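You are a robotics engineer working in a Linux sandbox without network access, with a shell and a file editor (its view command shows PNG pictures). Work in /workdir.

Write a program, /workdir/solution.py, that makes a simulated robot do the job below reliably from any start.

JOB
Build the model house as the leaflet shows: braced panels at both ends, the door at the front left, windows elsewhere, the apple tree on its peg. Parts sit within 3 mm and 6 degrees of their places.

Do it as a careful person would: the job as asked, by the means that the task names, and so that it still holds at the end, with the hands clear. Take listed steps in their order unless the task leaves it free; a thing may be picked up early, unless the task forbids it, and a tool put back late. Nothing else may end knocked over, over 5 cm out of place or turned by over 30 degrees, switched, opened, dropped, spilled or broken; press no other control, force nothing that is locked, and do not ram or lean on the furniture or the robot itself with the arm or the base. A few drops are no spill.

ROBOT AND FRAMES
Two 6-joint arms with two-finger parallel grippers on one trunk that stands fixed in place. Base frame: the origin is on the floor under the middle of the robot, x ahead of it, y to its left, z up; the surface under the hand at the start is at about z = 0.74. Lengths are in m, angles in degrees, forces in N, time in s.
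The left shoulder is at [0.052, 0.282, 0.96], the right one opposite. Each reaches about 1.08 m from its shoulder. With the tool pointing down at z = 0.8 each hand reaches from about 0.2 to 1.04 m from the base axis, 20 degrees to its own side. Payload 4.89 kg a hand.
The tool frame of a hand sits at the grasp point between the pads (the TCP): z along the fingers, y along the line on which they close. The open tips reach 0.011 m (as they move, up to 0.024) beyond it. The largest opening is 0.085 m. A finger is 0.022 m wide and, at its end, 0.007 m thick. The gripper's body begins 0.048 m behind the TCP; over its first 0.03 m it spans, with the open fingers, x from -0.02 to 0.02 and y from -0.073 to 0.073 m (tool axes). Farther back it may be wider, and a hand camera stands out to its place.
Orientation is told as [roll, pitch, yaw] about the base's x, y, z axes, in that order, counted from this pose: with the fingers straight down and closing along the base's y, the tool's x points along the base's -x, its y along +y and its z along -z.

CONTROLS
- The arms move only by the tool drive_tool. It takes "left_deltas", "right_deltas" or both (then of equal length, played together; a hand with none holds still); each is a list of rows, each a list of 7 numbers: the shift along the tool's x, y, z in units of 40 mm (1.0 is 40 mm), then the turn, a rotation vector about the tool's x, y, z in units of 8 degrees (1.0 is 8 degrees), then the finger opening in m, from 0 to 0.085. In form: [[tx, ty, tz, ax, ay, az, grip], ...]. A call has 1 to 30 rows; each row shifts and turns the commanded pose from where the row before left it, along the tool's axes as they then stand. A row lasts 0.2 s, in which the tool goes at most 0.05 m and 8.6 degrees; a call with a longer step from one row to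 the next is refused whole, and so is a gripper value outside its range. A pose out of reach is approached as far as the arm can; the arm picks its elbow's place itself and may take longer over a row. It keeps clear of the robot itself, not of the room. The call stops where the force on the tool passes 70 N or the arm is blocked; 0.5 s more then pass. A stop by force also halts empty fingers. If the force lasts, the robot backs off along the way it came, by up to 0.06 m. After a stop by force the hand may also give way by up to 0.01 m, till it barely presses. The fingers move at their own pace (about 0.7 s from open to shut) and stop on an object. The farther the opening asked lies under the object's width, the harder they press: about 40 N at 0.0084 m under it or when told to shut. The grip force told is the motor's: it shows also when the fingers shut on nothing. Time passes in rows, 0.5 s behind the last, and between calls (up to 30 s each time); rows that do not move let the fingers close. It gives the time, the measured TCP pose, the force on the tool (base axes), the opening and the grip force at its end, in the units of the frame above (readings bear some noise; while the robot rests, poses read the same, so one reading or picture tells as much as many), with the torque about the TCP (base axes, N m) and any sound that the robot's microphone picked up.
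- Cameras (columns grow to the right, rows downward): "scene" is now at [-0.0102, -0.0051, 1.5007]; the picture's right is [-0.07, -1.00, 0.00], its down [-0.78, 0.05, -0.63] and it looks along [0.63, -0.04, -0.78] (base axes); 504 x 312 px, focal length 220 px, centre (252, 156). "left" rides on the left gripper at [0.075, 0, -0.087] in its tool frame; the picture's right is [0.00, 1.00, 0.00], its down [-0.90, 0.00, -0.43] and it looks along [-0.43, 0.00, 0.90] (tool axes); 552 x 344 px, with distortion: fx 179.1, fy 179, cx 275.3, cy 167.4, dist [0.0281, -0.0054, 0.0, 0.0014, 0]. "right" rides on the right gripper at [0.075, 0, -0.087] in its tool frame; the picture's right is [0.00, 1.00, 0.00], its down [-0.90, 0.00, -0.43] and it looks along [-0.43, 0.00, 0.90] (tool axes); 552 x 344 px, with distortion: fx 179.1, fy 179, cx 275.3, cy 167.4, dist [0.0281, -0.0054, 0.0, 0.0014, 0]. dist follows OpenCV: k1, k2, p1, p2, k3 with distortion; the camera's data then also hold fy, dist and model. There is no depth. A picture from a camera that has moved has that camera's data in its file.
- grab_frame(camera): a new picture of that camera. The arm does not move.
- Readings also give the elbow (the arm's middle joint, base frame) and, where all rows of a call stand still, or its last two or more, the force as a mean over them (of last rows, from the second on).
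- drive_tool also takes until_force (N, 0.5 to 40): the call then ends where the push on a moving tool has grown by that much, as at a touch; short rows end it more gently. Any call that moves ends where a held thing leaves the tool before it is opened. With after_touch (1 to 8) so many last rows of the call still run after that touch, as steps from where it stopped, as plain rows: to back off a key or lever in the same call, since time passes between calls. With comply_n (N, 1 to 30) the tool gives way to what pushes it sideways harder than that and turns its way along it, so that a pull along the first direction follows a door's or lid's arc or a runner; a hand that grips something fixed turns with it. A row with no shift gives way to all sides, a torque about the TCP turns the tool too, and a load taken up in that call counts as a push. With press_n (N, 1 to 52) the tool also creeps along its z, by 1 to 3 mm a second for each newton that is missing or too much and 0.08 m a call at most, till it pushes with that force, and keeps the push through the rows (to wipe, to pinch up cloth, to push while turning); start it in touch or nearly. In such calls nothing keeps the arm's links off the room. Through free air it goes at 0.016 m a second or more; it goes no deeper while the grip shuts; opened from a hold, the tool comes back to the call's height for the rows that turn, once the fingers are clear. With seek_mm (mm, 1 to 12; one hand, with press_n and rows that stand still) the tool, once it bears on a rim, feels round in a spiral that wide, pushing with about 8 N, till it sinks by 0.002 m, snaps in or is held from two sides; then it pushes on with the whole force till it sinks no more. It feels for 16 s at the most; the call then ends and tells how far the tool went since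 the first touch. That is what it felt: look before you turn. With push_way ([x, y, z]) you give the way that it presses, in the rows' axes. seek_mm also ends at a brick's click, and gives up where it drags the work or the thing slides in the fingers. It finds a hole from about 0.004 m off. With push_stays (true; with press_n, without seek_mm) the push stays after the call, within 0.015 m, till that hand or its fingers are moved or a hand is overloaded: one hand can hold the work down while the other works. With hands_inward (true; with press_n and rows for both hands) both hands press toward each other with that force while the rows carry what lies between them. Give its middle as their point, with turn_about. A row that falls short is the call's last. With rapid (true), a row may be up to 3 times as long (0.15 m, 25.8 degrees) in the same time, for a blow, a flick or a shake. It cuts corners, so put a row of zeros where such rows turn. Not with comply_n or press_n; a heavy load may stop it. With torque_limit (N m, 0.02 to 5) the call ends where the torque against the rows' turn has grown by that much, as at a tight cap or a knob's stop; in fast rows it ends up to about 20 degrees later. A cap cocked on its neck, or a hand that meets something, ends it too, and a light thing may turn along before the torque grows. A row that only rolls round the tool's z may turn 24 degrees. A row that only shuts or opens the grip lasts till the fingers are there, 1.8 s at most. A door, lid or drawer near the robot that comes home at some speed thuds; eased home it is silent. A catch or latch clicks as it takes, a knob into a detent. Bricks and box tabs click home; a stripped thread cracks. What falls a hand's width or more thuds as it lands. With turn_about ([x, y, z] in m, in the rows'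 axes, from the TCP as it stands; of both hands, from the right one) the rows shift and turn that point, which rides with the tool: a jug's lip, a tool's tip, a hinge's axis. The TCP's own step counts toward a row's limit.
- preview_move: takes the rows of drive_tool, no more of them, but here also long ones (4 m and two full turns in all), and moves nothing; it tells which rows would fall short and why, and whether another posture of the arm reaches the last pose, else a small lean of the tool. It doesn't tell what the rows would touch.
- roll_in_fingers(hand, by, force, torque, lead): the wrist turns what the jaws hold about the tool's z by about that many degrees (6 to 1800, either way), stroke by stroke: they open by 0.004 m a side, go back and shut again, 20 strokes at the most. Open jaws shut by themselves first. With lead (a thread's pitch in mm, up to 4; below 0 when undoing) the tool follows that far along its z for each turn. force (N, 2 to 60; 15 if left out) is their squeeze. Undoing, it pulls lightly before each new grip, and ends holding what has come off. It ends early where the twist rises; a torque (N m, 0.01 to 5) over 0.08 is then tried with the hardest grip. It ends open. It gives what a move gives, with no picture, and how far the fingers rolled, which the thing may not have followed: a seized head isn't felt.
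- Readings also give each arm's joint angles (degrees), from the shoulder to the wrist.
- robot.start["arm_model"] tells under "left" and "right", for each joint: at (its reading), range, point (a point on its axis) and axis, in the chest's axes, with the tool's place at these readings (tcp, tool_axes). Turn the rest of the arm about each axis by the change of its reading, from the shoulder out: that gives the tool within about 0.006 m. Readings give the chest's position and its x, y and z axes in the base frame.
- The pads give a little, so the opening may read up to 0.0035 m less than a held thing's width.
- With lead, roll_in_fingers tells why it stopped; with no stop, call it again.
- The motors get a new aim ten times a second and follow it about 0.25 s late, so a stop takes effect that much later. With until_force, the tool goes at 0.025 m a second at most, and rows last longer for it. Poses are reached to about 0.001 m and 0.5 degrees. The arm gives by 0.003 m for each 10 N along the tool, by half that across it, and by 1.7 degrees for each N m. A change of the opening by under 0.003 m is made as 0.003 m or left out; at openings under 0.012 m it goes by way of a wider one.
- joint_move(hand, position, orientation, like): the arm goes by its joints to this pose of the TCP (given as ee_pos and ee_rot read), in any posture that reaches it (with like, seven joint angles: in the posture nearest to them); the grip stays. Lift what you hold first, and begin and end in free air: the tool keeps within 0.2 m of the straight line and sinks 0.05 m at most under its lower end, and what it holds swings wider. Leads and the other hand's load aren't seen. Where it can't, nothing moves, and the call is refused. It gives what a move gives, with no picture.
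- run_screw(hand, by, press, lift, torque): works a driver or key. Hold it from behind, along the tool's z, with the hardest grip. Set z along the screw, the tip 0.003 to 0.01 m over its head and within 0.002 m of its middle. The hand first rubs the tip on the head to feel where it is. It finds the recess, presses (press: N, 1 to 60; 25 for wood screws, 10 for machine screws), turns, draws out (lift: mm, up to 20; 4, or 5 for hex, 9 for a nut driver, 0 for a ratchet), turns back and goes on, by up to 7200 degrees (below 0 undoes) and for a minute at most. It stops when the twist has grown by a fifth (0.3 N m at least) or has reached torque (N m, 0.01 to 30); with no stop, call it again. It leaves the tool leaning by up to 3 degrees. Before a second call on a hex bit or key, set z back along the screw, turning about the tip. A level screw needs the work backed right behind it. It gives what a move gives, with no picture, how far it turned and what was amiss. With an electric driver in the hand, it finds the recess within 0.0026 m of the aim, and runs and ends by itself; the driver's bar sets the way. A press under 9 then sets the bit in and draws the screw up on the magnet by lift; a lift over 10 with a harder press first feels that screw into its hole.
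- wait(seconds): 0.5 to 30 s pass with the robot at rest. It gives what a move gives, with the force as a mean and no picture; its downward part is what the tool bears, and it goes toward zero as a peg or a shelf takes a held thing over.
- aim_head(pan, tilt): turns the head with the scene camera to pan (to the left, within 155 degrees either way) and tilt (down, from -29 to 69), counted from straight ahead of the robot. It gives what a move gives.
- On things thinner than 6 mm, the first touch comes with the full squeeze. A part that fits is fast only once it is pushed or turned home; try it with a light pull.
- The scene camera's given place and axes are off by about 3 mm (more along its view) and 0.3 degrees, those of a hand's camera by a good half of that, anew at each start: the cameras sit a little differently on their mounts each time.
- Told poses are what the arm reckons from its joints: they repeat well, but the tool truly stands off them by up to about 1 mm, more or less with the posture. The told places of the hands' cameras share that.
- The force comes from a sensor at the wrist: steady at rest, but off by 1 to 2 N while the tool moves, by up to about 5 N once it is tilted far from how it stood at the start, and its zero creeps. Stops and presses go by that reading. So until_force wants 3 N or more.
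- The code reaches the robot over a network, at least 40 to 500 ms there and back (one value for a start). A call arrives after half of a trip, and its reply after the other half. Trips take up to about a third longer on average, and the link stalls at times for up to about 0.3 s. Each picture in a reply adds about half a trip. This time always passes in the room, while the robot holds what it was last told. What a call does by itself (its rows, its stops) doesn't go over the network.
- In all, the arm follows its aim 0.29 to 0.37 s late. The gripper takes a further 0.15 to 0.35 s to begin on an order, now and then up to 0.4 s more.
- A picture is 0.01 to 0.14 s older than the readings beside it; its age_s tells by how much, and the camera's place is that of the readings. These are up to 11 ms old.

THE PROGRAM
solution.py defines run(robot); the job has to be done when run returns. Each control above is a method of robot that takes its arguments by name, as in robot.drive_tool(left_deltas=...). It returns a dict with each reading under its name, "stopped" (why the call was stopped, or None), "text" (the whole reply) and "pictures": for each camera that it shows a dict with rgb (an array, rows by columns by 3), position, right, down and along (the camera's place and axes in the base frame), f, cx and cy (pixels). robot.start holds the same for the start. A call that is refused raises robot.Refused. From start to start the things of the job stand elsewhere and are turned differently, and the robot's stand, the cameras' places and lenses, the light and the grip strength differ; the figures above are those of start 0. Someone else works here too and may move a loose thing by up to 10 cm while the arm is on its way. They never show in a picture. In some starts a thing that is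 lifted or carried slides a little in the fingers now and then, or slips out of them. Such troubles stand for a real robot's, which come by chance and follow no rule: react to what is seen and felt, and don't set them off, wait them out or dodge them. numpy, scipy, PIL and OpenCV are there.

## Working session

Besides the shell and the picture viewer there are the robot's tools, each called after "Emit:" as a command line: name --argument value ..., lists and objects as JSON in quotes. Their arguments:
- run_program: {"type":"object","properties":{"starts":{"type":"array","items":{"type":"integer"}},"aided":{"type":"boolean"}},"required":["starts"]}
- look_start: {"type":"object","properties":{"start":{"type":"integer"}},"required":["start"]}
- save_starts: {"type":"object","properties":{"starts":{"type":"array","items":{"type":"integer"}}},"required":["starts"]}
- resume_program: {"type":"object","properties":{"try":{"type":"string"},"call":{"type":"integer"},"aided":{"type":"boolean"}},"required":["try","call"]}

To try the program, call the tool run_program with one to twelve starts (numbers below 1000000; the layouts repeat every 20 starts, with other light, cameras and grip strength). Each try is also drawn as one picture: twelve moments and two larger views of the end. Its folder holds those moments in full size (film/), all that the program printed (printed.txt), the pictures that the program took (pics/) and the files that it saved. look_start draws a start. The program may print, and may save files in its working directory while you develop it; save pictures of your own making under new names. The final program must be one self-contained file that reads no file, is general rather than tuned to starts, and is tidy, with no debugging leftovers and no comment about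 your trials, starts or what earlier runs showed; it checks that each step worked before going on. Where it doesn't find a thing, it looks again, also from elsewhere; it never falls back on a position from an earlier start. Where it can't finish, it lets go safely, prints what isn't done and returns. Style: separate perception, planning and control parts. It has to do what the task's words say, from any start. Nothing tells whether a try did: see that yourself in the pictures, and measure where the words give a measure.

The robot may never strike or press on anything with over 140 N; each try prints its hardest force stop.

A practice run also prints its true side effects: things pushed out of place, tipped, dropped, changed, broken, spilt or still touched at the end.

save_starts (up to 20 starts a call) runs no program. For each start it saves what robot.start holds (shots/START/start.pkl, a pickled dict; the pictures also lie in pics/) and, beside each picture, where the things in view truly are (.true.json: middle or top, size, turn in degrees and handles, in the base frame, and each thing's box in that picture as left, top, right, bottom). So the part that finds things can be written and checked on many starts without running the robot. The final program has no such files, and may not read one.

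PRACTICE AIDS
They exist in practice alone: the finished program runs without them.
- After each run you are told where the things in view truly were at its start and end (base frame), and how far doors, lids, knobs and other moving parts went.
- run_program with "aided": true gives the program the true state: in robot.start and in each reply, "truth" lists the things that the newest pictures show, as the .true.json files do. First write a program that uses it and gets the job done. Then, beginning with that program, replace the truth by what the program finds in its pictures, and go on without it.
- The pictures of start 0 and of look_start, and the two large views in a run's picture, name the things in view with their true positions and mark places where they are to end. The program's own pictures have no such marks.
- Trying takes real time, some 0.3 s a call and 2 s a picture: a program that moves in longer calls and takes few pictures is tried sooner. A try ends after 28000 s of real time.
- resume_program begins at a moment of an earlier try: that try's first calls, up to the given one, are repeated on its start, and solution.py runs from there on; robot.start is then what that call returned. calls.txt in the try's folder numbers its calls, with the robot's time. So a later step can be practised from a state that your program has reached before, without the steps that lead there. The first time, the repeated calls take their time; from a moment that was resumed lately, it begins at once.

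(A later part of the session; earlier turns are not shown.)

```bash
cd /workdir && cat src/e_control.py src/f_job.py
```

```text
# =============================================================================
# Control
# =============================================================================

class Mishap(Exception):
    """A step went otherwise than planned; the things named have to be looked at again."""

    def __init__(self, text, *things, place=None):
        super().__init__(text)
        self.things = [thing for thing in things if thing]
        self.place = self.things[0].middle() if place is None else place


class Stuck(Exception):
    """The job cannot be finished."""


class Arm:
    """One arm with its hand and camera. While it has a load, hold is that part's pose in the tool."""

    def __init__(self, robot, side):
        self.robot, self.side, self.sign = robot, side, 1 if side == "left" else -1
        self.linkage = Linkage(robot.start["arm_model"][side], np.array(robot.start["chest position"]))
        self.home = tool_pose((0.33, 0.58 * self.sign, 1.1), (0, 0, 0))
        self.mount, self.opening = np.eye(4), WIDEST
        self.load = self.grip = self.hold = None
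        self.read(robot.start)

    def read(self, reply):
        self.pose = tool_pose(reply[f"{self.side}_ee_pos"], reply[f"{self.side}_ee_rot"])
        self.width = reply[f"{self.side}_width"]
        if self.load:
            self.load.pose = self.pose @ self.hold

    def hand(self):
        return Thing(hand_at(self.width), self.pose)

    def near(self, goal, distance, angle=180):
        return np.linalg.norm(self.pose[:3, 3] - goal[:3, 3]) < distance and turn_between(self.pose, goal) < angle

    def drive(self, goals, stride=0.045, **options):
        """Drives the tool through poses, and gives the reason if it was stopped."""
        rows, last = [], self.pose
        for goal in goals:
            count = 1 + int(max(np.linalg.norm(goal[:3, 3] - last[:3, 3]) / stride, turn_between(last, goal) / 8.4))
            poses = [blend(last, goal, share) for share in np.linspace(0, 1, count + 1)]
            for before, after in zip(poses, poses[1:]):
                step = inverse(before) @ after
                rows.append([*step[:3, 3] / 0.04, *turn_vector(step[:3, :3]) / 8, self.opening])
            last = goal
        for first in range(0, len(rows), 30):
            width = self.width
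            reply = self.robot.drive_tool(**{f"{self.side}_deltas": np.array(rows[first:first + 30]).tolist()},
                                          **options)
            self.read(reply)
            if self.load and (self.width < width - 0.003 or "left the tool" in (reply["stopped"] or "")):
                self.report_slip()
            if reply["stopped"]:
                return reply["stopped"]
        return None

    def report_slip(self):
        part, place = self.load, self.load.middle()
        self.read(self.robot.wait(seconds=1.5))
        if self.width > 0.002:
            raise Mishap(f"the {part.kind.name} has turned in the fingers", part)
        self.load = part.pose = None
        raise Mishap(f"the {part.kind.name} slipped out of the fingers", part, place=place)

    def go(self, *goals):
        """Moves through free air."""
        stopped = self.drive(goals)
        if not stopped and not self.near(goals[-1], 0.002, 1):
            stopped = self.drive(goals[-1:], until_force=8)
        if stopped or not self.near(goals[-1], 0.005, 3):
            raise Mishap(f"the {self.side} hand did not get where it was sent", self.load, place=self.pose[:3, 3])

    def feel(self, *goals, stride=0.004, force=4):
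        """Moves gently until it gets there or touches something; true at a touch."""
        return self.drive(goals, stride, until_force=force) is not None

    def set_fingers(self, opening):
        self.opening = float(opening)
        self.drive([self.pose])

    def close_on(self, part, grip):
        self.set_fingers(0)
        if abs(self.width - grip.width) > 0.0035:
            self.grip = grip
            self.release()
            raise Mishap(f"the fingers did not close on the {part.kind.name} as planned", part)
        off = (inverse(self.pose) @ part.pose @ grip.pose)[:3, 3]
        self.load, self.grip, self.hold = part, grip, shifted(inverse(grip.pose), off * (1, 0, 1))

    def release(self, farther=0.0):
        """Opens the fingers and draws them back from the part."""
        self.load = None
        self.set_fingers(min(WIDEST, max(self.grip.opening, self.width + 0.008)))
        self.go(backed(self.pose, self.grip.retreat + farther))

    def look(self, others):
        picture = self.robot.grab_frame(camera=self.side)["pictures"][self.side]
        return View(picture, self.mount, [self.hand(), *others])


class Hands:
    """The skills of the two arms: looking, taking, inserting, setting down and handing over."""

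    SURVEY = ((0.50, 0.42, 8), (0.78, 0.45, 5), (0.72, 0.10, 5), (0.50, 0.10, 8))
    # Where a part is tried in turn when it lands on the edge of its seat: along and across the pads, in mm.
    TRIALS = ((0, 0), (0, 0), (1, 0), (-1, 0), (0, 0.8), (0, -0.8), (2, 0), (-2, 0),
              (1.2, 1), (-1.2, -1), (1.2, -1), (-1.2, 1), (3.2, 0), (-3.2, 0), (0, 1.7), (0, -1.7))

    def __init__(self, robot, scene):
        self.arms = [Arm(robot, "right"), Arm(robot, "left")]
        self.scene = scene
        self.planner = Planner(scene, self.arms)

    def other(self, arm):
        return self.arms[1 - self.arms.index(arm)]

    def travel(self, arm, goal, opening=None, alone=True):
        """Takes a hand to a pose by a safe route, with the other arm out of the way unless it is needed."""
        other = self.other(arm)
        if alone:
            self.park(other)
        route = self.planner.route(arm, goal, [other.hand()])
        if opening is not None and not arm.load:
            if opening > arm.opening and not arm.near(route[0], 0.002):
                arm.go(route[0])
            arm.opening = float(opening)
        arm.go(*route)

    def park(self, arm):
        if not arm.near(arm.home, 0.02):
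            self.travel(arm, arm.home, alone=False)

    def look(self, arm):
        return arm.look([self.other(arm).hand()])

    def survey(self, shift):
        """Pictures of the whole table from above."""
        views = []
        for arm in self.arms:
            for x, y, pitch in self.SURVEY:
                self.travel(arm, tool_pose((x - shift, (y + shift) * arm.sign, 1.08), (0, pitch, 0)), WIDEST)
                views.append(self.look(arm))
        return views

    def look_around(self, point, distance=0.24, arm=None, **options):
        """Close pictures of a place from several sides, by the arm that can get round it best."""
        nearest = sorted([arm] if arm else self.arms, key=lambda a: np.linalg.norm(point - a.linkage.foot))
        rounds = [(a, list(self.planner.viewpoints(a, point, distance, **options))) for a in nearest]
        arm, tools = max(rounds, key=lambda r: len(r[1]))
        views = []
        for tool in tools:
            self.travel(arm, tool, WIDEST)
            views.append(self.look(arm))
        return views

    def measure(self, views, *things):
        for thing in things:
            if not self.scene.follow(thing, views):
                raise Mishap(f"the {thing.kind.name} is not where it should be", thing)

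    def measure_load(self, arm):
        """Measures how the part sits in the fingers, and gives the picture."""
        view = self.look(arm).expect(self.scene.backdrop([arm.load]))
        if self.scene.lost(arm.load, view):
            arm.set_fingers(0)
        arm.load.pose = find_held(arm.load.shape, arm.pose @ arm.hold, view, arm.pose)
        arm.hold = inverse(arm.pose) @ arm.load.pose
        return view

    def take(self, part, move):
        """Grips a part; false if a close look shows that the move has to be planned anew."""
        scene, arm, grip, before = self.scene, move.arm, move.grip, part.pose
        self.travel(arm, backed(part.pose @ grip.pose, grip.retreat), grip.opening)
        views = [self.look(arm)]
        self.measure(views, *scene.carrier(part), part)
        doubted = [t for t in scene.doubted(views) if np.linalg.norm(t.middle() - part.middle()) < 0.2]
        if doubted:
            raise Mishap(f"the {doubted[0].kind.name} has been moved", *doubted)
        if np.linalg.norm(part.pose[:3, 3] - before[:3, 3]) > 0.004 or turn_between(part.pose, before) > 6:
            return False
        self.reach_for(arm, part, grip)
        scene.free(part)
        return True

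    @staticmethod
    def reach_for(arm, part, grip):
        tool = part.pose @ grip.pose
        arm.go(backed(tool, grip.retreat - 0.01))
        if arm.feel(backed(tool, grip.retreat - 0.014), tool, stride=0.005) and not arm.near(tool, 0.003):
            arm.go(backed(arm.pose, grip.retreat))
            raise Mishap(f"the fingers met something on their way to the {part.kind.name}", part)
        arm.close_on(part, grip)

    @staticmethod
    def lower(arm, goal, entry):
        """Lines the load up just above its seat and lowers it until it bears on something."""
        tool = goal @ inverse(arm.hold)
        if arm.load.pose[2, 3] - goal[2, 3] < entry + 0.006:
            arm.drive([raised(arm.pose, goal[2, 3] + entry + 0.006 - arm.load.pose[2, 3])])
        elif arm.feel(raised(tool, entry + 0.007), stride=0.005):
            return
        arm.feel(raised(tool, entry + 0.0035), raised(tool, -0.004), force=5)

    def insert(self, arm, seat, twin):
        """Brings the load into its seat, as that twin of its pose."""
        scene, part = self.scene, arm.load
        self.travel(arm, raised(scene.target(seat) @ twin @ inverse(arm.hold), seat.entry + HOVER))
        self.measure([self.measure_load(arm)], scene.base)
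        for along, across in self.TRIALS:
            goal, tool = scene.target(seat) @ twin, arm.pose
            offset = along * np.cross(tool[:3, 1], tool[:3, 2] * UP) / max(abs(tool[2, 2]), 0.5) + across * tool[:3, 1]
            self.lower(arm, shifted(goal, MM * offset * (1, 1, 0)), seat.entry)
            if SEATED < part.pose[2, 3] - goal[2, 3] < seat.entry - 0.003:
                arm.drive([arm.pose] * 8, press_n=8, comply_n=2)
            if abs(part.pose[2, 3] - goal[2, 3]) > SEATED:
                self.measure([self.measure_load(arm)], scene.base)
            if part.pose[2, 3] - goal[2, 3] < SEATED:
                return
        arm.drive([arm.pose], press_n=8, seek_mm=5)
        if part.pose[2, 3] - goal[2, 3] > SEATED:
            raise Mishap(f"the {part.kind.name} does not go into its place", part, scene.base)

    def install(self, part, seat, move):
        scene, arm = self.scene, move.arm
        twin = inverse(scene.target(seat)) @ move.goal
        self.travel(arm, raised(move.goal @ move.grip.pose, max(seat.entry + HOVER, 0.05)), WIDEST)
        self.measure([self.look(arm)], scene.base, *(scene.seated[s] for s in seat.on))
        if not self.take(part, move):
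            return
        self.insert(arm, seat, twin)
        part.pose, scene.seated[seat] = scene.target(seat) @ twin, part
        arm.release()
        self.measure([self.look(arm)], scene.base, part)

    def put_down(self, arm, goal):
        """Sets the load down on the table."""
        part = arm.load
        self.travel(arm, raised(goal @ inverse(arm.hold), 0.03))
        self.measure_load(arm)
        arm.feel(raised(goal @ inverse(arm.hold), 0.012), raised(goal @ inverse(arm.hold), -0.008), force=3.5)
        part.pose = shifted(goal, (part.pose[:3, 3] - goal[:3, 3]) * (1, 1, 0))
        arm.release()

    def hand_over(self, part, move):
        """Passes the load of the move's first arm to the second one."""
        giver, taker, grip = move.arm, move.then.arm, move.then.grip
        self.travel(giver, move.goal @ inverse(giver.hold))
        self.measure_load(giver)
        self.travel(taker, backed(part.pose @ grip.pose, grip.retreat + 0.08), grip.opening, alone=False)
        taker.go(backed(part.pose @ grip.pose, grip.retreat))
        try:
            giver.set_fingers(0)
            self.measure([self.look(taker)], part)
            self.reach_for(taker, part, grip)
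        except Mishap:
            taker.go(backed(taker.pose, 0.08))
            raise
        giver.release(0.08)

    def shift(self, part, move):
        """Carries out a move that ends on the table."""
        if not self.take(part, move):
            return
        if move.then:
            self.hand_over(part, move)
            move = move.then
        self.put_down(move.arm, move.goal)
        self.measure([self.look(move.arm)], part)

    def drag(self, part, move):
        """Draws a part that can't be gripped a little way along, under the shut fingers."""
        arm = move.arm
        self.travel(arm, raised(move.grip.pose, 0.02), 0)
        if arm.feel(raised(move.grip.pose, -0.006), force=3):
            arm.drive([arm.pose, shifted(arm.pose, move.goal[:3, 3] - part.pose[:3, 3])], 0.005, press_n=4)
        arm.go(raised(arm.pose, 0.04))
        raise Mishap(f"the {part.kind.name} had to be drawn into the open", part)

    def unload(self):
        """Sets down whatever the hands hold; where no free place is in reach, right below them."""
        for arm in self.arms:
            if arm.load and self.other(arm).load:
                arm.release(0.08)
            if arm.load:
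                goal = self.planner.resting_place(arm)
                if goal is None:
                    arm.feel(raised(arm.pose, -0.3), stride=0.005)
                    arm.release()
                else:
                    self.put_down(arm, goal)


class Builder:
    """Does the job step by step, and takes stock whenever a step goes wrong."""

    SHIFTS = (0.0, 0.12, -0.04)
    MOST_STEPS = 250

    def __init__(self, robot):
        self.scene = Scene()
        self.hands = Hands(robot, self.scene)
        self.planner = self.hands.planner
        self.chores = [self.first_look, *(functools.partial(self.calibrate, arm) for arm in self.hands.arms[::-1]),
                       self.read_rack]
        self.mishaps = []

    def first_look(self):
        """Finds the table and what stands on it."""
        scene, views = self.scene, []
        for shift in self.SHIFTS:
            views += self.hands.survey(shift)
            scene.table = find_table(views)
            if scene.table:
                scene.search(views, fallen=False)
            if all(thing.pose is not None for thing in (scene.leaflet, scene.base, scene.rack)):
                return
        raise Stuck("the base, the rack or the leaflet is not to be seen")

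    def calibrate(self, arm):
        """Finds how a hand's camera sits on its mount, from pictures of the base."""
        base = self.scene.base
        views = self.hands.look_around(base.middle(), 0.21, arm, lean=0)
        views += self.hands.look_around(base.middle(), 0.3, arm, yaws=(-90, 0, 90), lean=20)
        if len(views) < 3:
            return
        for view in views:
            view.expect(self.scene.backdrop([base]))
        mount, pose = find_mount(base.shape, base.pose, views)
        for view in views:
            view.pose = view.told @ mount
        if min(edge_share(base.shape, pose, [view]) for view in views) < 0.5:
            raise Mishap("the base is not where it should be", base)
        arm.mount = mount
        self.scene.move(base, pose)

    def read_rack(self):
        """Finds which panel stands where in the rack."""
        scene = self.scene
        views = self.hands.look_around(scene.rack.middle(), 0.28, lean=20)
        self.hands.measure(views, scene.rack)
        scene.sort_panels(views)

    def search(self):
        """Looks all over the table for what is missing."""
        scene = self.scene
        missing, views = scene.missing(), []
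        for shift in self.SHIFTS:
            views += self.hands.survey(shift)
            scene.review(views)
            if not scene.missing():
                return self.examine(missing)
        if scene.base.pose is not None:
            scene.review(self.hands.look_around(scene.base.middle(), 0.22, yaws=range(-150, 180, 60), lean=-10))
        if scene.missing():
            raise Stuck(f"the {scene.missing()[0].kind.name} is nowhere to be seen")
        return self.examine(missing)

    def examine(self, things):
        """Has a close look at things that were found somewhere new."""
        for thing in things:
            if thing.pose is not None:
                self.scene.review(self.hands.look_around(thing.middle(), 0.22), [thing], anew=True)

    def take_stock(self, mishap):
        """Frees the hands and finds out what has changed around the place of a mishap."""
        scene = self.scene
        self.hands.unload()
        place = next((t.middle() for t in mishap.things if t.pose is not None), mishap.place)
        place = np.array([*place[:2], (scene.relief().level(place) + TABLE_Z) / 2])
        found = scene.review(self.hands.look_around(place, 0.27), mishap.things)
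        self.examine(found)

    def advance(self):
        """Brings the next part of the leaflet into place, or does what has to come before that."""
        scene, planner = self.scene, self.planner
        seat = next(s for s in SEATS if s not in scene.seated)
        strays = scene.strays()
        parts = strays[:1] or sorted((p for p in scene.loose() if p.kind is seat.kind),
                                     key=lambda p: np.linalg.norm(p.middle() - scene.base.middle()))
        for part in parts:
            if part.kind is seat.kind and len(strays) < 2:
                move = planner.direct(part, twins(seat.kind, scene.target(seat)), seat.entry + HOVER, 31)
                if move:
                    return self.attempt(self.hands.install, part, move, seat=seat)
        for part in strays or parts:
            move = planner.rearrangement(part)
            if move:
                return self.attempt(self.hands.shift, part, move)
        for part in strays or parts:
            blocker = planner.blocker(part)
            move = blocker and planner.rearrangement(blocker)
            if move:
                return self.attempt(self.hands.shift, blocker, move)
            move = planner.dragging(part)
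            if move:
                return self.attempt(self.hands.drag, part, move)
        raise Stuck(f"there is no way to grip the {parts[0].kind.name}")

    def attempt(self, skill, part, move, **details):
        """Carries out a move; the planner will shy from its grips and arms if they keep failing."""
        try:
            skill(part, move=move, **details)
        except Mishap:
            for leg in filter(None, (move, move.then)):
                self.planner.failures.update([(part, leg.grip), (part, leg.arm)])
            raise

    def inspect(self):
        """Looks at the finished house from all sides."""
        scene = self.scene
        views = self.hands.look_around(scene.base.middle() + 0.07 * UP, 0.3, lean=25)
        self.hands.measure(views, scene.base, *scene.seated.values())

    def build(self):
        scene = self.scene
        for _ in range(self.MOST_STEPS):
            try:
                if self.mishaps:
                    self.take_stock(self.mishaps[-1])
                    self.mishaps.pop()
                elif scene.missing() and self.chores[:1] != [self.first_look] and (
                        not self.chores or scene.base.pose is None or scene.rack.pose is None):
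                    self.search()
                elif self.chores:
                    self.chores[0]()
                    self.chores.pop(0)
                elif len(scene.seated) < len(SEATS):
                    self.advance()
                else:
                    return self.inspect()
            except Mishap as mishap:
                print(f"Looking again: {mishap}.")
                self.mishaps = self.mishaps[-2:] + [mishap]
        raise Stuck("too many steps went wrong")

    def withdraw(self):
        """Leaves both hands empty and clear of the table."""
        for _ in range(3):
            with contextlib.suppress(Mishap):
                self.hands.unload()
                for arm in self.hands.arms:
                    self.hands.park(arm)
                return


def run(robot):
    builder = Builder(robot)
    try:
        builder.build()
        print("The house is built.")
    except (Stuck, robot.Refused) as reason:
        left = collections.Counter(s.kind.name for s in SEATS if s not in builder.scene.seated)
        print(f"Stopped: {reason}. Not in place:", ", ".join(f"{n} x {name}" for name, n in left.items()) or "unknown")
    finally:
        builder.withdraw()
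```

```bash
cd /workdir && cat src/c3_scene.py src/c2_search.py
```

```text
def mismatch(kind, pose, other):
    """Distance and angle between two poses of a part, allowing for the turns in which it looks the same."""
    if kind is TREE:
        angle = tilt_of(inverse(other) @ pose)
    else:
        angle = min(turn_between(pose, twin) for twin in twins(kind, other))
    return np.linalg.norm(carry(pose, kind.shape.middle) - carry(other, kind.shape.middle)), angle


def twins(kind, pose):
    return np.array([pose @ upright(yaw=360 * i / kind.folds) for i in range(kind.folds)])


class Scene:
    """What is known of the things on the table. A thing's pose is None while it is missing."""

    def __init__(self):
        self.rng = np.random.default_rng(0)
        self.table = None
        self.leaflet, self.base, self.rack = (Thing(k.shape, None, k) for k in (LEAFLET, BASE, RACK))
        self.parts = [Thing(seat.kind.shape, None, seat.kind) for seat in SEATS]
        self.seated = {}
        self.racked = dict(enumerate(p for p in self.parts if p.kind in (BRACED, WINDOW, DOOR)))

    def things(self, without=()):
        everything = [self.leaflet, self.base, self.rack] + self.parts
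        return [t for t in everything if t.pose is not None and t not in without]

    def backdrop(self, without=()):
        return [self.table] + self.things(without)

    def relief(self, without=(), more=()):
        return Relief(self.things(without) + list(more), TABLE_Z)

    def riders(self, thing):
        """The parts that go along when the base or the rack is moved."""
        return list({self.base: self.seated, self.rack: self.racked}.get(thing, {}).values())

    def move(self, thing, pose):
        for rider in self.riders(thing):
            if rider.pose is not None:
                rider.pose = pose @ inverse(thing.pose) @ rider.pose
        thing.pose = pose

    def free(self, part):
        """Forgets the seat or slot of a part."""
        self.seated = {seat: p for seat, p in self.seated.items() if p is not part}
        self.racked = {slot: p for slot, p in self.racked.items() if p is not part}

    def carrier(self, part):
        """The base or the rack, as a list, if it carries the part."""
        return [thing for thing in (self.base, self.rack) if part in self.riders(thing)]

    def with_load(self, part):
        """A part and all seated parts that it holds up."""
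        seats = [seat for seat, p in self.seated.items() if p is part]
        for seat in SEATS:
            if seat in self.seated and any(holder in seats for holder in seat.on):
                seats.append(seat)
        return [part] + [self.seated[seat] for seat in seats[1:]]

    def missing(self):
        return [thing for thing in [self.base, self.rack] + self.parts if thing.pose is None]

    def loose(self):
        return [p for p in self.parts if p.pose is not None and p not in self.seated.values()]

    def strays(self):
        """The parts that lie on or lean against other things, the highest first."""
        parts = [p for p in self.loose() if not self.carrier(p) and resting(p.shape, p.pose) is None]
        return sorted(parts, key=lambda p: -p.middle()[2])

    def stands(self, part):
        """Whether a part stands upright on the table, in the rack or in its seat."""
        return bool(self.carrier(part)) or (tilt_of(part.pose) < 1 and abs(part.pose[2, 3] - TABLE_Z) < MM)

    def open_seats(self, kind):
        return [s for s in SEATS if s.kind is kind and s not in self.seated and all(h in self.seated for h in s.on)]

    def target(self, seat):
        """Where a seat's part belongs, going by the parts that are to hold it."""
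        pose = self.base.pose @ seat.pose
        holders = [(self.base.pose @ s.pose, self.seated[s]) for s in seat.on if s in self.seated]
        if not holders:
            return pose
        meant = np.array([carry(place, UP * part.shape.high[2]) for place, part in holders])
        found = np.array([carry(part.pose, UP * part.shape.high[2]) for _, part in holders])
        if len(holders) == 1:
            yaw = wrap(yaw_of(holders[0][1].pose) - yaw_of(holders[0][0]), 180)
        else:
            a, b = ((p - p.mean(0)) @ (1, 1j, 0) for p in (meant, found))
            yaw = np.angle(np.sum(b * a.conj()), deg=True)
        return nudged(pose, np.array([*(found - meant).mean(0)[:2], 0, 0, 0, yaw]), meant.mean(0))

    def follow(self, thing, views):
        """Measures a thing anew near its known pose; false if the pictures don't show it there."""
        for view in views:
            view.expect(self.backdrop([thing]))
        shape, pose = thing.shape, thing.pose
        yaw = float(thing.kind is not TREE)
        if thing in self.seated.values():
            spread = [0.7 * MM, 0.7 * MM, 0.4 * MM, 0.4, 0.4, 2 * yaw]
        elif thing in self.racked.values():
            spread = [(1.5 if len(views) > 1 else 0.3) * MM, 0.8 * MM, 0, 0, 0, 1]
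        elif thing in (self.base, self.rack):
            spread = [2 * MM, 2 * MM, 0, 0, 0, 2]
        elif resting(shape, pose) is not None:
            spread = [3 * MM, 3 * MM, 0, 0, 0, 5 if tilt_of(pose) > 5 else 5 * yaw]
            angles = (0, -30, 30) if thing.kind.folds == 4 and self.stands(thing) else (0,)
            starts = np.array([nudged(pose, np.array([0, 0, 0, 0, 0, a]), thing.middle()) for a in angles])
            poses = climb(shape, starts, lambda p: judge(shape, p, views, patches=300)[0], spread, self.rng)[0]
            poses = [refine(shape, p, views, spread, (3, 2, 1.5))[0] for p in [pose, *poses]]
            pose = max(poses, key=lambda p: quality(shape, p, views))
        else:
            spread = [1.5 * MM] * 3 + [2] * 3
        pose = refine(shape, pose, views, spread, (3, 2, 1.5), pose[:3, :3] if self.carrier(thing) else np.eye(3))[0]
        if not self.shown(shape, pose, views):
            return False
        self.move(thing, pose)
        return all(self.sits(thing, seat) for seat, part in self.seated.items() if part is thing)

    def sits(self, part, seat):
        distance, angle = mismatch(part.kind, part.pose, self.base.pose @ seat.pose)
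        return distance < 2.7 * MM and angle < 5

    @staticmethod
    def shown(shape, pose, views):
        """Whether colours and edges agree with a pose, or too little of it is in sight to tell."""
        evidence, sight = judge(shape, pose, views, new=False, patches=1500)
        return sight < 0.12 or (evidence > 0.1 * sight and edge_share(shape, pose, views) > 0.45)

    @staticmethod
    def lost(part, view):
        """Whether a picture leaves doubt that a part is still in the fingers."""
        evidence, sight = judge(part.shape, part.pose, [view], new=False, patches=600)
        return evidence < 0.5 * sight

    def doubted(self, views):
        """The things whose colours the pictures don't show at their places."""
        for view in views:
            view.expect(self.backdrop())
        verdicts = [(t, *judge(t.shape, t.pose, views, new=False, patches=600))
                    for t in self.things([self.leaflet])]
        return [thing for thing, evidence, sight in verdicts if sight > 0.3 and evidence < 0.05 * sight]

    def with_riders(self, thing):
        """One shape for the base or the rack with all that it carries."""
        if thing is self.rack:
            load = [(BRACED.shape, SLOTS[slot]) for slot in self.racked]
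        else:
            load = [(seat.kind.shape, seat.pose) for seat in self.seated if thing is self.base]
        solids = [Solid(carry(pose, s.points) / MM, s.material) for shape, pose in load for s in shape.solids]
        return Shape(thing.shape.solids + solids) if solids else thing.shape

    def locate(self, thing, views, fallen, hints=()):
        """Searches the pictures for a missing thing; hints are poses that are worth a try."""
        for view in views:
            view.expect(self.backdrop([thing]))
        shape = self.with_riders(thing)
        poses = [find_standing(thing.kind, shape, views, self.table, self.rng)]
        if fallen and thing in self.parts:
            if self.base.pose is not None:
                hints = [*hints, *(self.target(seat) for seat in self.open_seats(thing.kind))]
            poses += [refine(shape, hint, views, [0.002] * 3 + [3] * 3, (3, 2, 1.5))[0] for hint in hints]
            poses.append(find_fallen(thing.kind, views, self.table, self.relief([thing]), self.rng))
        poses = [pose for pose in poses if pose is not None]
        if not poses:
            return False
        pose = max(poses, key=lambda p: quality(shape, p, views))
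        evidence, sight = judge(shape, pose, views, patches=1500)
        if evidence < 0.2 + 0.1 * sight:
            return False
        thing.pose = pose
        if thing is self.rack:
            for slot, panel in self.racked.items():
                panel.pose = pose @ SLOTS[slot]
        if thing is self.base:
            for seat, part in self.seated.items():
                part.pose = pose @ seat.pose
        return True

    def search(self, views, fallen, hints=None):
        """Looks for all missing things, the large ones first, and gives those that were found."""
        order = [self.leaflet, self.base, self.rack] + sorted(self.parts, key=lambda p: -p.shape.radius)
        found = [thing for thing in order if thing.pose is None and not self.carrier(thing)
                 and self.locate(thing, views, fallen, (hints or {}).get(thing, ()))]
        for part in self.parts:
            if part in found:
                self.settle(part)
        return found

    def review(self, views, suspects=(), anew=False):
        """Brings the scene up to date with some pictures, and gives the things that were found elsewhere.

        Suspects are measured; anew, they are searched for even if they seem to be at their places.
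        """
        if not views:
            return []
        found, hints = [], {}
        for thing in (self.base, self.rack):
            if thing.pose is not None and not self.follow(thing, views) and (
                    thing in suspects or thing in self.doubted(views)):
                for moved in [thing, *self.riders(thing)]:
                    moved.pose = None
            if thing.pose is None and self.locate(thing, views, False):
                found.append(thing)
        doubted = self.doubted(views)
        for part in self.parts:
            if part.pose is not None and part in [*suspects, *doubted]:
                if (anew and part in suspects) or not self.follow(part, views):
                    hints[part], part.pose = [part.pose], None
                    self.free(part)
        return found + self.search(views, True, hints)

    def settle(self, part):
        """Works out from a part's pose whether it rests on the table or sits in its seat."""
        level = resting(part.shape, part.pose)
        part.pose = part.pose if level is None else level
        for seat in self.open_seats(part.kind) if self.base.pose is not None else ():
            if self.sits(part, seat):
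                self.seated[seat] = part

    def sort_panels(self, views):
        """Tells by their printed faces which panel stands in which slot of the rack."""
        panels, poses = list(self.racked.values()), [self.rack.pose @ SLOTS[slot] for slot in self.racked]
        for view in views:
            view.expect(self.backdrop())
        merits = np.array([judge(p.shape, np.array(poses), views, new=False, patches=1500)[0] for p in panels])
        chosen = linear_sum_assignment(merits.T, maximize=True)[1]
        self.racked = {slot: panels[i] for slot, i in zip(self.racked, chosen)}
        for panel, pose in zip(self.racked.values(), poses):
            panel.pose = pose
        for panel in panels:
            self.follow(panel, views)


def judge(shape, poses, views, new=True, patches=120):
    """Weighs many poses of a shape by the colours at which they put its faces.

    Gives the evidence and the amount in sight, both in units of one full, clear sight of the
    shape. With new, colours that the known things explain anyway count for nothing.
    """
    points, normals, areas, materials = (column[:patches] for column in shape.skin)
    areas = np.float32(4 * areas / areas.sum())
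    points, normals = np.float32(points), np.float32(normals)
    evidence = sight = 0
    for view in views:
        placed = np.float32(inverse(view.pose) @ poses)
        spots = carry(placed, points)
        facing = -np.sum(normals @ np.swapaxes(placed[..., :3, :3], -1, -2) * unit(spots), -1)
        pixels = view.pixels(spots)
        rows, columns = view.cells(pixels)
        shown = view.inside(pixels) & (spots[..., 2] > 0.02) & (spots[..., 2] < view.depth[rows, columns] + 0.006)
        weights = areas * np.maximum(facing, 0) * shown
        bar = view.bar()[rows, columns] if new else view.best[rows, columns] - DOUBT
        gains = np.clip((view.lenient[rows, columns, materials] - bar) / DOUBT, -1, 1)
        evidence = evidence + (weights * gains).sum(-1)
        sight = sight + (weights * (view.label[rows, columns] < PAPER) if new else weights).sum(-1)
    return evidence, sight


def guesses(shape, rests, views, count, rng):
    """Random poses that put a face of the shape on an unexplained pixel of that face's colour."""
    points, normals, areas, materials = shape.skin
    marks = []
    for view in views:
        for material in np.unique(materials):
            gain = cv2.blur(np.clip(view.likeness[..., material] - view.bar(), -DOUBT, DOUBT), (3, 3))
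            rows, columns = np.nonzero((gain > 0.5 * DOUBT) & (view.depth < 1.2))
            rays = view.rays()[rows, columns] * view.depth[rows, columns, None]
            marks.append(np.column_stack([carry(view.pose, rays), np.tile(view.pose[:3, 3], (len(rows), 1)),
                                          np.full(len(rows), material)]))
    marks = np.vstack(marks)
    poses = [np.zeros((0, 4, 4))]
    for material in np.unique(marks[:, 6]):
        own, fitting = np.flatnonzero(materials == material), marks[marks[:, 6] == material]
        number = int(3 * count * areas[own].sum() / areas.sum())
        patch, mark = rng.choice(own, number), rng.choice(fitting, number)
        lying = frames(turns(np.outer(rng.uniform(-180, 180, number), UP)), 0) @ rng.choice(rests, number)
        spot = np.einsum("nij,nj->ni", lying[:, :3, :3], points[patch]) + lying[:, :3, 3]
        to_eye = unit(mark[:, 3:6] - mark[:, :3])
        lying[:, :3, 3] += mark[:, :3] + to_eye * spot[:, 2:] / np.maximum(to_eye[:, 2:], 0.2) - spot
        poses.append(lying[np.einsum("nij,nj,ni->n", lying[:, :3, :3], normals[patch], to_eye) > 0.2])
    return np.concatenate(poses)


def distinct(shape, poses, merits, count):
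    """The best poses, leaving out those that lie close to a better one."""
    middles, chosen = carry(poses, shape.middle), []
    free = np.ones(len(poses), bool)
    while free.any() and len(chosen) < count:
        best = np.flatnonzero(free)[merits[free].argmax()]
        chosen.append(best)
        cosine = (np.sum(poses[:, :3, :3] * poses[best, :3, :3], axis=(1, 2)) - 1) / 2
        free &= (np.linalg.norm(middles - middles[best], axis=1) > 0.3 * shape.radius) | (cosine < 0.85)
    return poses[chosen]


def climb(shape, poses, merit, spread, rng, rounds=10, tries=20, axes=np.eye(3)):
    """Improves each pose by ever smaller random steps; spread scales shift and turn along the axes."""
    index = np.arange(len(poses))
    for scale in np.geomspace(1, 0.12, rounds):
        steps = rng.normal(size=(len(poses), tries, 6)) * spread * scale
        steps[:, 0] = 0
        steps, start = steps.reshape(-1, 6), np.repeat(poses, tries, axis=0)
        rotations = turns(steps[:, 3:] @ axes.T) @ start[:, :3, :3]
        trials = frames(rotations, carry(start, shape.middle) + steps[:, :3] @ axes.T - rotations @ shape.middle)
        merits = merit(trials).reshape(len(poses), tries)
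        poses = trials.reshape(len(poses), tries, 4, 4)[index, merits.argmax(1)]
    return poses, merits.max(1)


def find_table(views):
    """The table top: the rectangle around the largest patch of its colour."""
    grid = np.dstack(np.meshgrid(np.arange(0.1, 1.4, 0.01), np.arange(-1.1, 1.1, 0.01), TABLE_Z))
    votes = 0
    for view in views:
        spots = carry(inverse(view.expect([]).pose), grid)
        pixels = view.pixels(spots)
        cells = view.cells(pixels)
        shown = view.inside(pixels) & (spots[..., 2] > 0.1) & (view.depth[cells] > spots[..., 2])
        votes = votes + shown * np.where(view.likeness[..., TABLE][cells] > view.best[cells] - 1, 1.0, -0.7)
    patch = cv2.morphologyEx(np.uint8(votes > 0), cv2.MORPH_OPEN, np.ones((5, 5), np.uint8))
    count, labels, stats, _ = cv2.connectedComponentsWithStats(patch)
    if count < 2:
        return None
    largest = labels == 1 + stats[1:, cv2.CC_STAT_AREA].argmax()
    (x, y), (length, width), yaw = cv2.minAreaRect(np.float32(grid[largest][:, :2] / MM))
    return Thing(Shape([box(length + 10, width + 10, (-30, 0), TABLE)]), upright(x * MM, y * MM, TABLE_Z, yaw))


def within(table, points):
    """How far points lie inside the table's edge."""
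    return np.min(table.shape.high[:2] - np.abs(carry(inverse(table.pose), points)[..., :2]), axis=-1)


def find_standing(kind, shape, views, table, rng):
    """The likeliest pose for a thing that stands upright on the table."""
    def merit(poses, patches=120):
        return np.where(within(table, poses[:, :3, 3]) > 0, judge(shape, poses, views, patches=patches)[0], -np.inf)

    poses = guesses(shape, np.eye(4)[None], views, 1500, rng)
    if not len(poses):
        return None
    poses[:, 2, 3] = TABLE_Z
    step = 0.004 + 0.1 * shape.radius
    poses, merits = climb(shape, distinct(shape, poses, merit(poses), 14), merit, [step, step, 0, 0, 0, 18], rng)
    best = poses[merits.argmax()]
    turned = [nudged(best, np.array([0, 0, 0, 0, 0, angle]), carry(best, shape.middle))
              for angle in {1: (0, 0, 180, 180), 4: (0, -30, 30)}.get(kind.folds, (0,))]
    poses = climb(shape, np.array(turned), lambda p: merit(p, 700), [step / 2, step / 2, 0, 0, 0, 6], rng)[0]
    reaches = (12, 9, 6, 4, 3, 2) if kind is LEAFLET else (3, 2, 1.5)
    poses = [refine(shape, pose, views, [step / 2, step / 2, 0, 0, 0, 10 * (kind is not TREE)], reaches)[0]
             for pose in poses]
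    return max(poses, key=lambda pose: quality(shape, pose, views))


def quality(shape, pose, views):
    """One figure for how well colours and edges together bear out a pose."""
    evidence, sight = judge(shape, pose, views, patches=1500)
    return evidence + 0.7 * sight * (edge_share(shape, pose, views) - 0.5)


def find_fallen(kind, views, table, relief, rng):
    """The likeliest pose for a part that may lie or lean anywhere, any way up."""
    shape = kind.shape
    hull = np.vstack([shape.corners[::1 + len(shape.corners) // 60], shape.skin[0][:60]])

    def merit(poses):
        evidence, sight = judge(shape, poses, views)
        unrest = np.clip(np.abs(relief.clearance(carry(poses, hull))) / MM - 2, 0, 15)
        return np.where(within(table, poses[:, :3, 3]) > -0.03, evidence - 0.02 * unrest * sight, -np.inf)

    flat = guesses(shape, shape.rests, views, 2500, rng)
    if not len(flat):
        return None
    slanted = flat.copy()
    slanted[:, :3, :3] = turns(rng.normal(0, 25, (len(flat), 3))) @ flat[:, :3, :3]
    slanted[:, :3, 3] += carry(flat, shape.middle) - carry(slanted, shape.middle)
    slanted[:, 2, 3] -= relief.clearance(carry(slanted, hull))
    step = 0.003 + 0.08 * shape.radius
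    flat = climb(shape, distinct(shape, flat, merit(flat), 16), merit, [step, step, 0, 0, 0, 18], rng)[0]
    poses = np.concatenate([flat, distinct(shape, slanted, merit(slanted), 16)])
    poses, merits = climb(shape, poses, merit, [step, step, step, 12, 12, 12], rng, rounds=14)

    best = distinct(shape, poses, merits, 2)
    variants = [frame(pose[:3, :3] @ way, carry(pose, shape.middle) - pose[:3, :3] @ way @ shape.middle)
                for pose in best for way in Rotation.create_group("O").as_matrix()]
    poses, merits = climb(shape, np.array(variants), merit, [step, step, step, 10, 10, 10], rng, rounds=12)
    poses = [refine(shape, pose, views, [0.003] * 3 + [6] * 3, (3, 2, 1.5))[0]
             for pose in distinct(shape, poses, merits, 8)]
    return max(poses, key=lambda pose: quality(shape, pose, views))


def resting(shape, pose):
    """The pose set exactly on the table, if it is close to one of the shape's rests; else None."""
    rest = max(shape.rests, key=lambda r: r[2, :3] @ pose[2, :3])
    rotation = swing(pose[:3, :3] @ rest[2, :3], UP) @ pose[:3, :3]
    middle = carry(pose, shape.middle)
    level = frame(rotation, [*(middle - rotation @ shape.middle)[:2], TABLE_Z + rest[2, 3]])
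    rise = carry(pose, shape.corners)[:, 2] - carry(level, shape.corners)[:, 2]
    return level if np.abs(rise).max() < 0.003 else None


def find_held(shape, pose, view, tool):
    """The pose of a part in the fingers, which may have slid down and swung between the pads."""
    axes, pads = tool[:3, :3], carry(tool, [0, 0, 0.008])
    steady = refine(shape, pose, [view], [0.5 * MM, 0.25 * MM, 0.4 * MM, 0.2, 0.3, 0.2], (3, 2, 1.5), axes, pads)[0]
    down = unit(-UP + axes[:, 1] * axes[2, 1])
    slid = np.array([nudged(pose, np.concatenate([way * MM * down, angle * axes[:, 1]]), pads)
                     for way in np.arange(-3, 24, 1.5) for angle in np.arange(-15, 16, 2.5)])
    merits = judge(shape, slid, [view], patches=400)[0]
    loose = [refine(shape, slid[i], [view], [MM, 0.25 * MM, 2 * MM, 0.2, 2, 0.2], (3, 2, 1.5), axes, pads)[0]
             for i in np.argsort(-merits)[[0, 4]]]
    poses = [steady] + loose
    return poses[np.argmax([quality(shape, p, [view]) + 0.06 * (p is steady) for p in poses])]


def find_mount(shape, pose, views):
    """How a hand's camera sits on its mount, from pictures of one standing thing; and that thing's pose."""
    def both(values):
        return (nudged(np.eye(4), values[:6], np.zeros(3)),
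                nudged(pose, np.array([values[6], values[7], 0, 0, 0, values[8]]), pose[:3, 3]))

    def place(values):
        mount, placed = both(values)
        return [inverse(view.told @ mount) @ placed for view in views]

    fit = match_edges(shape, views, place, [0.002, 0.002, 0.004] + [0.2] * 3 + [0.004, 0.004, 2], (6, 5, 4, 3, 2, 1.5))
    return both(fit.values)
```

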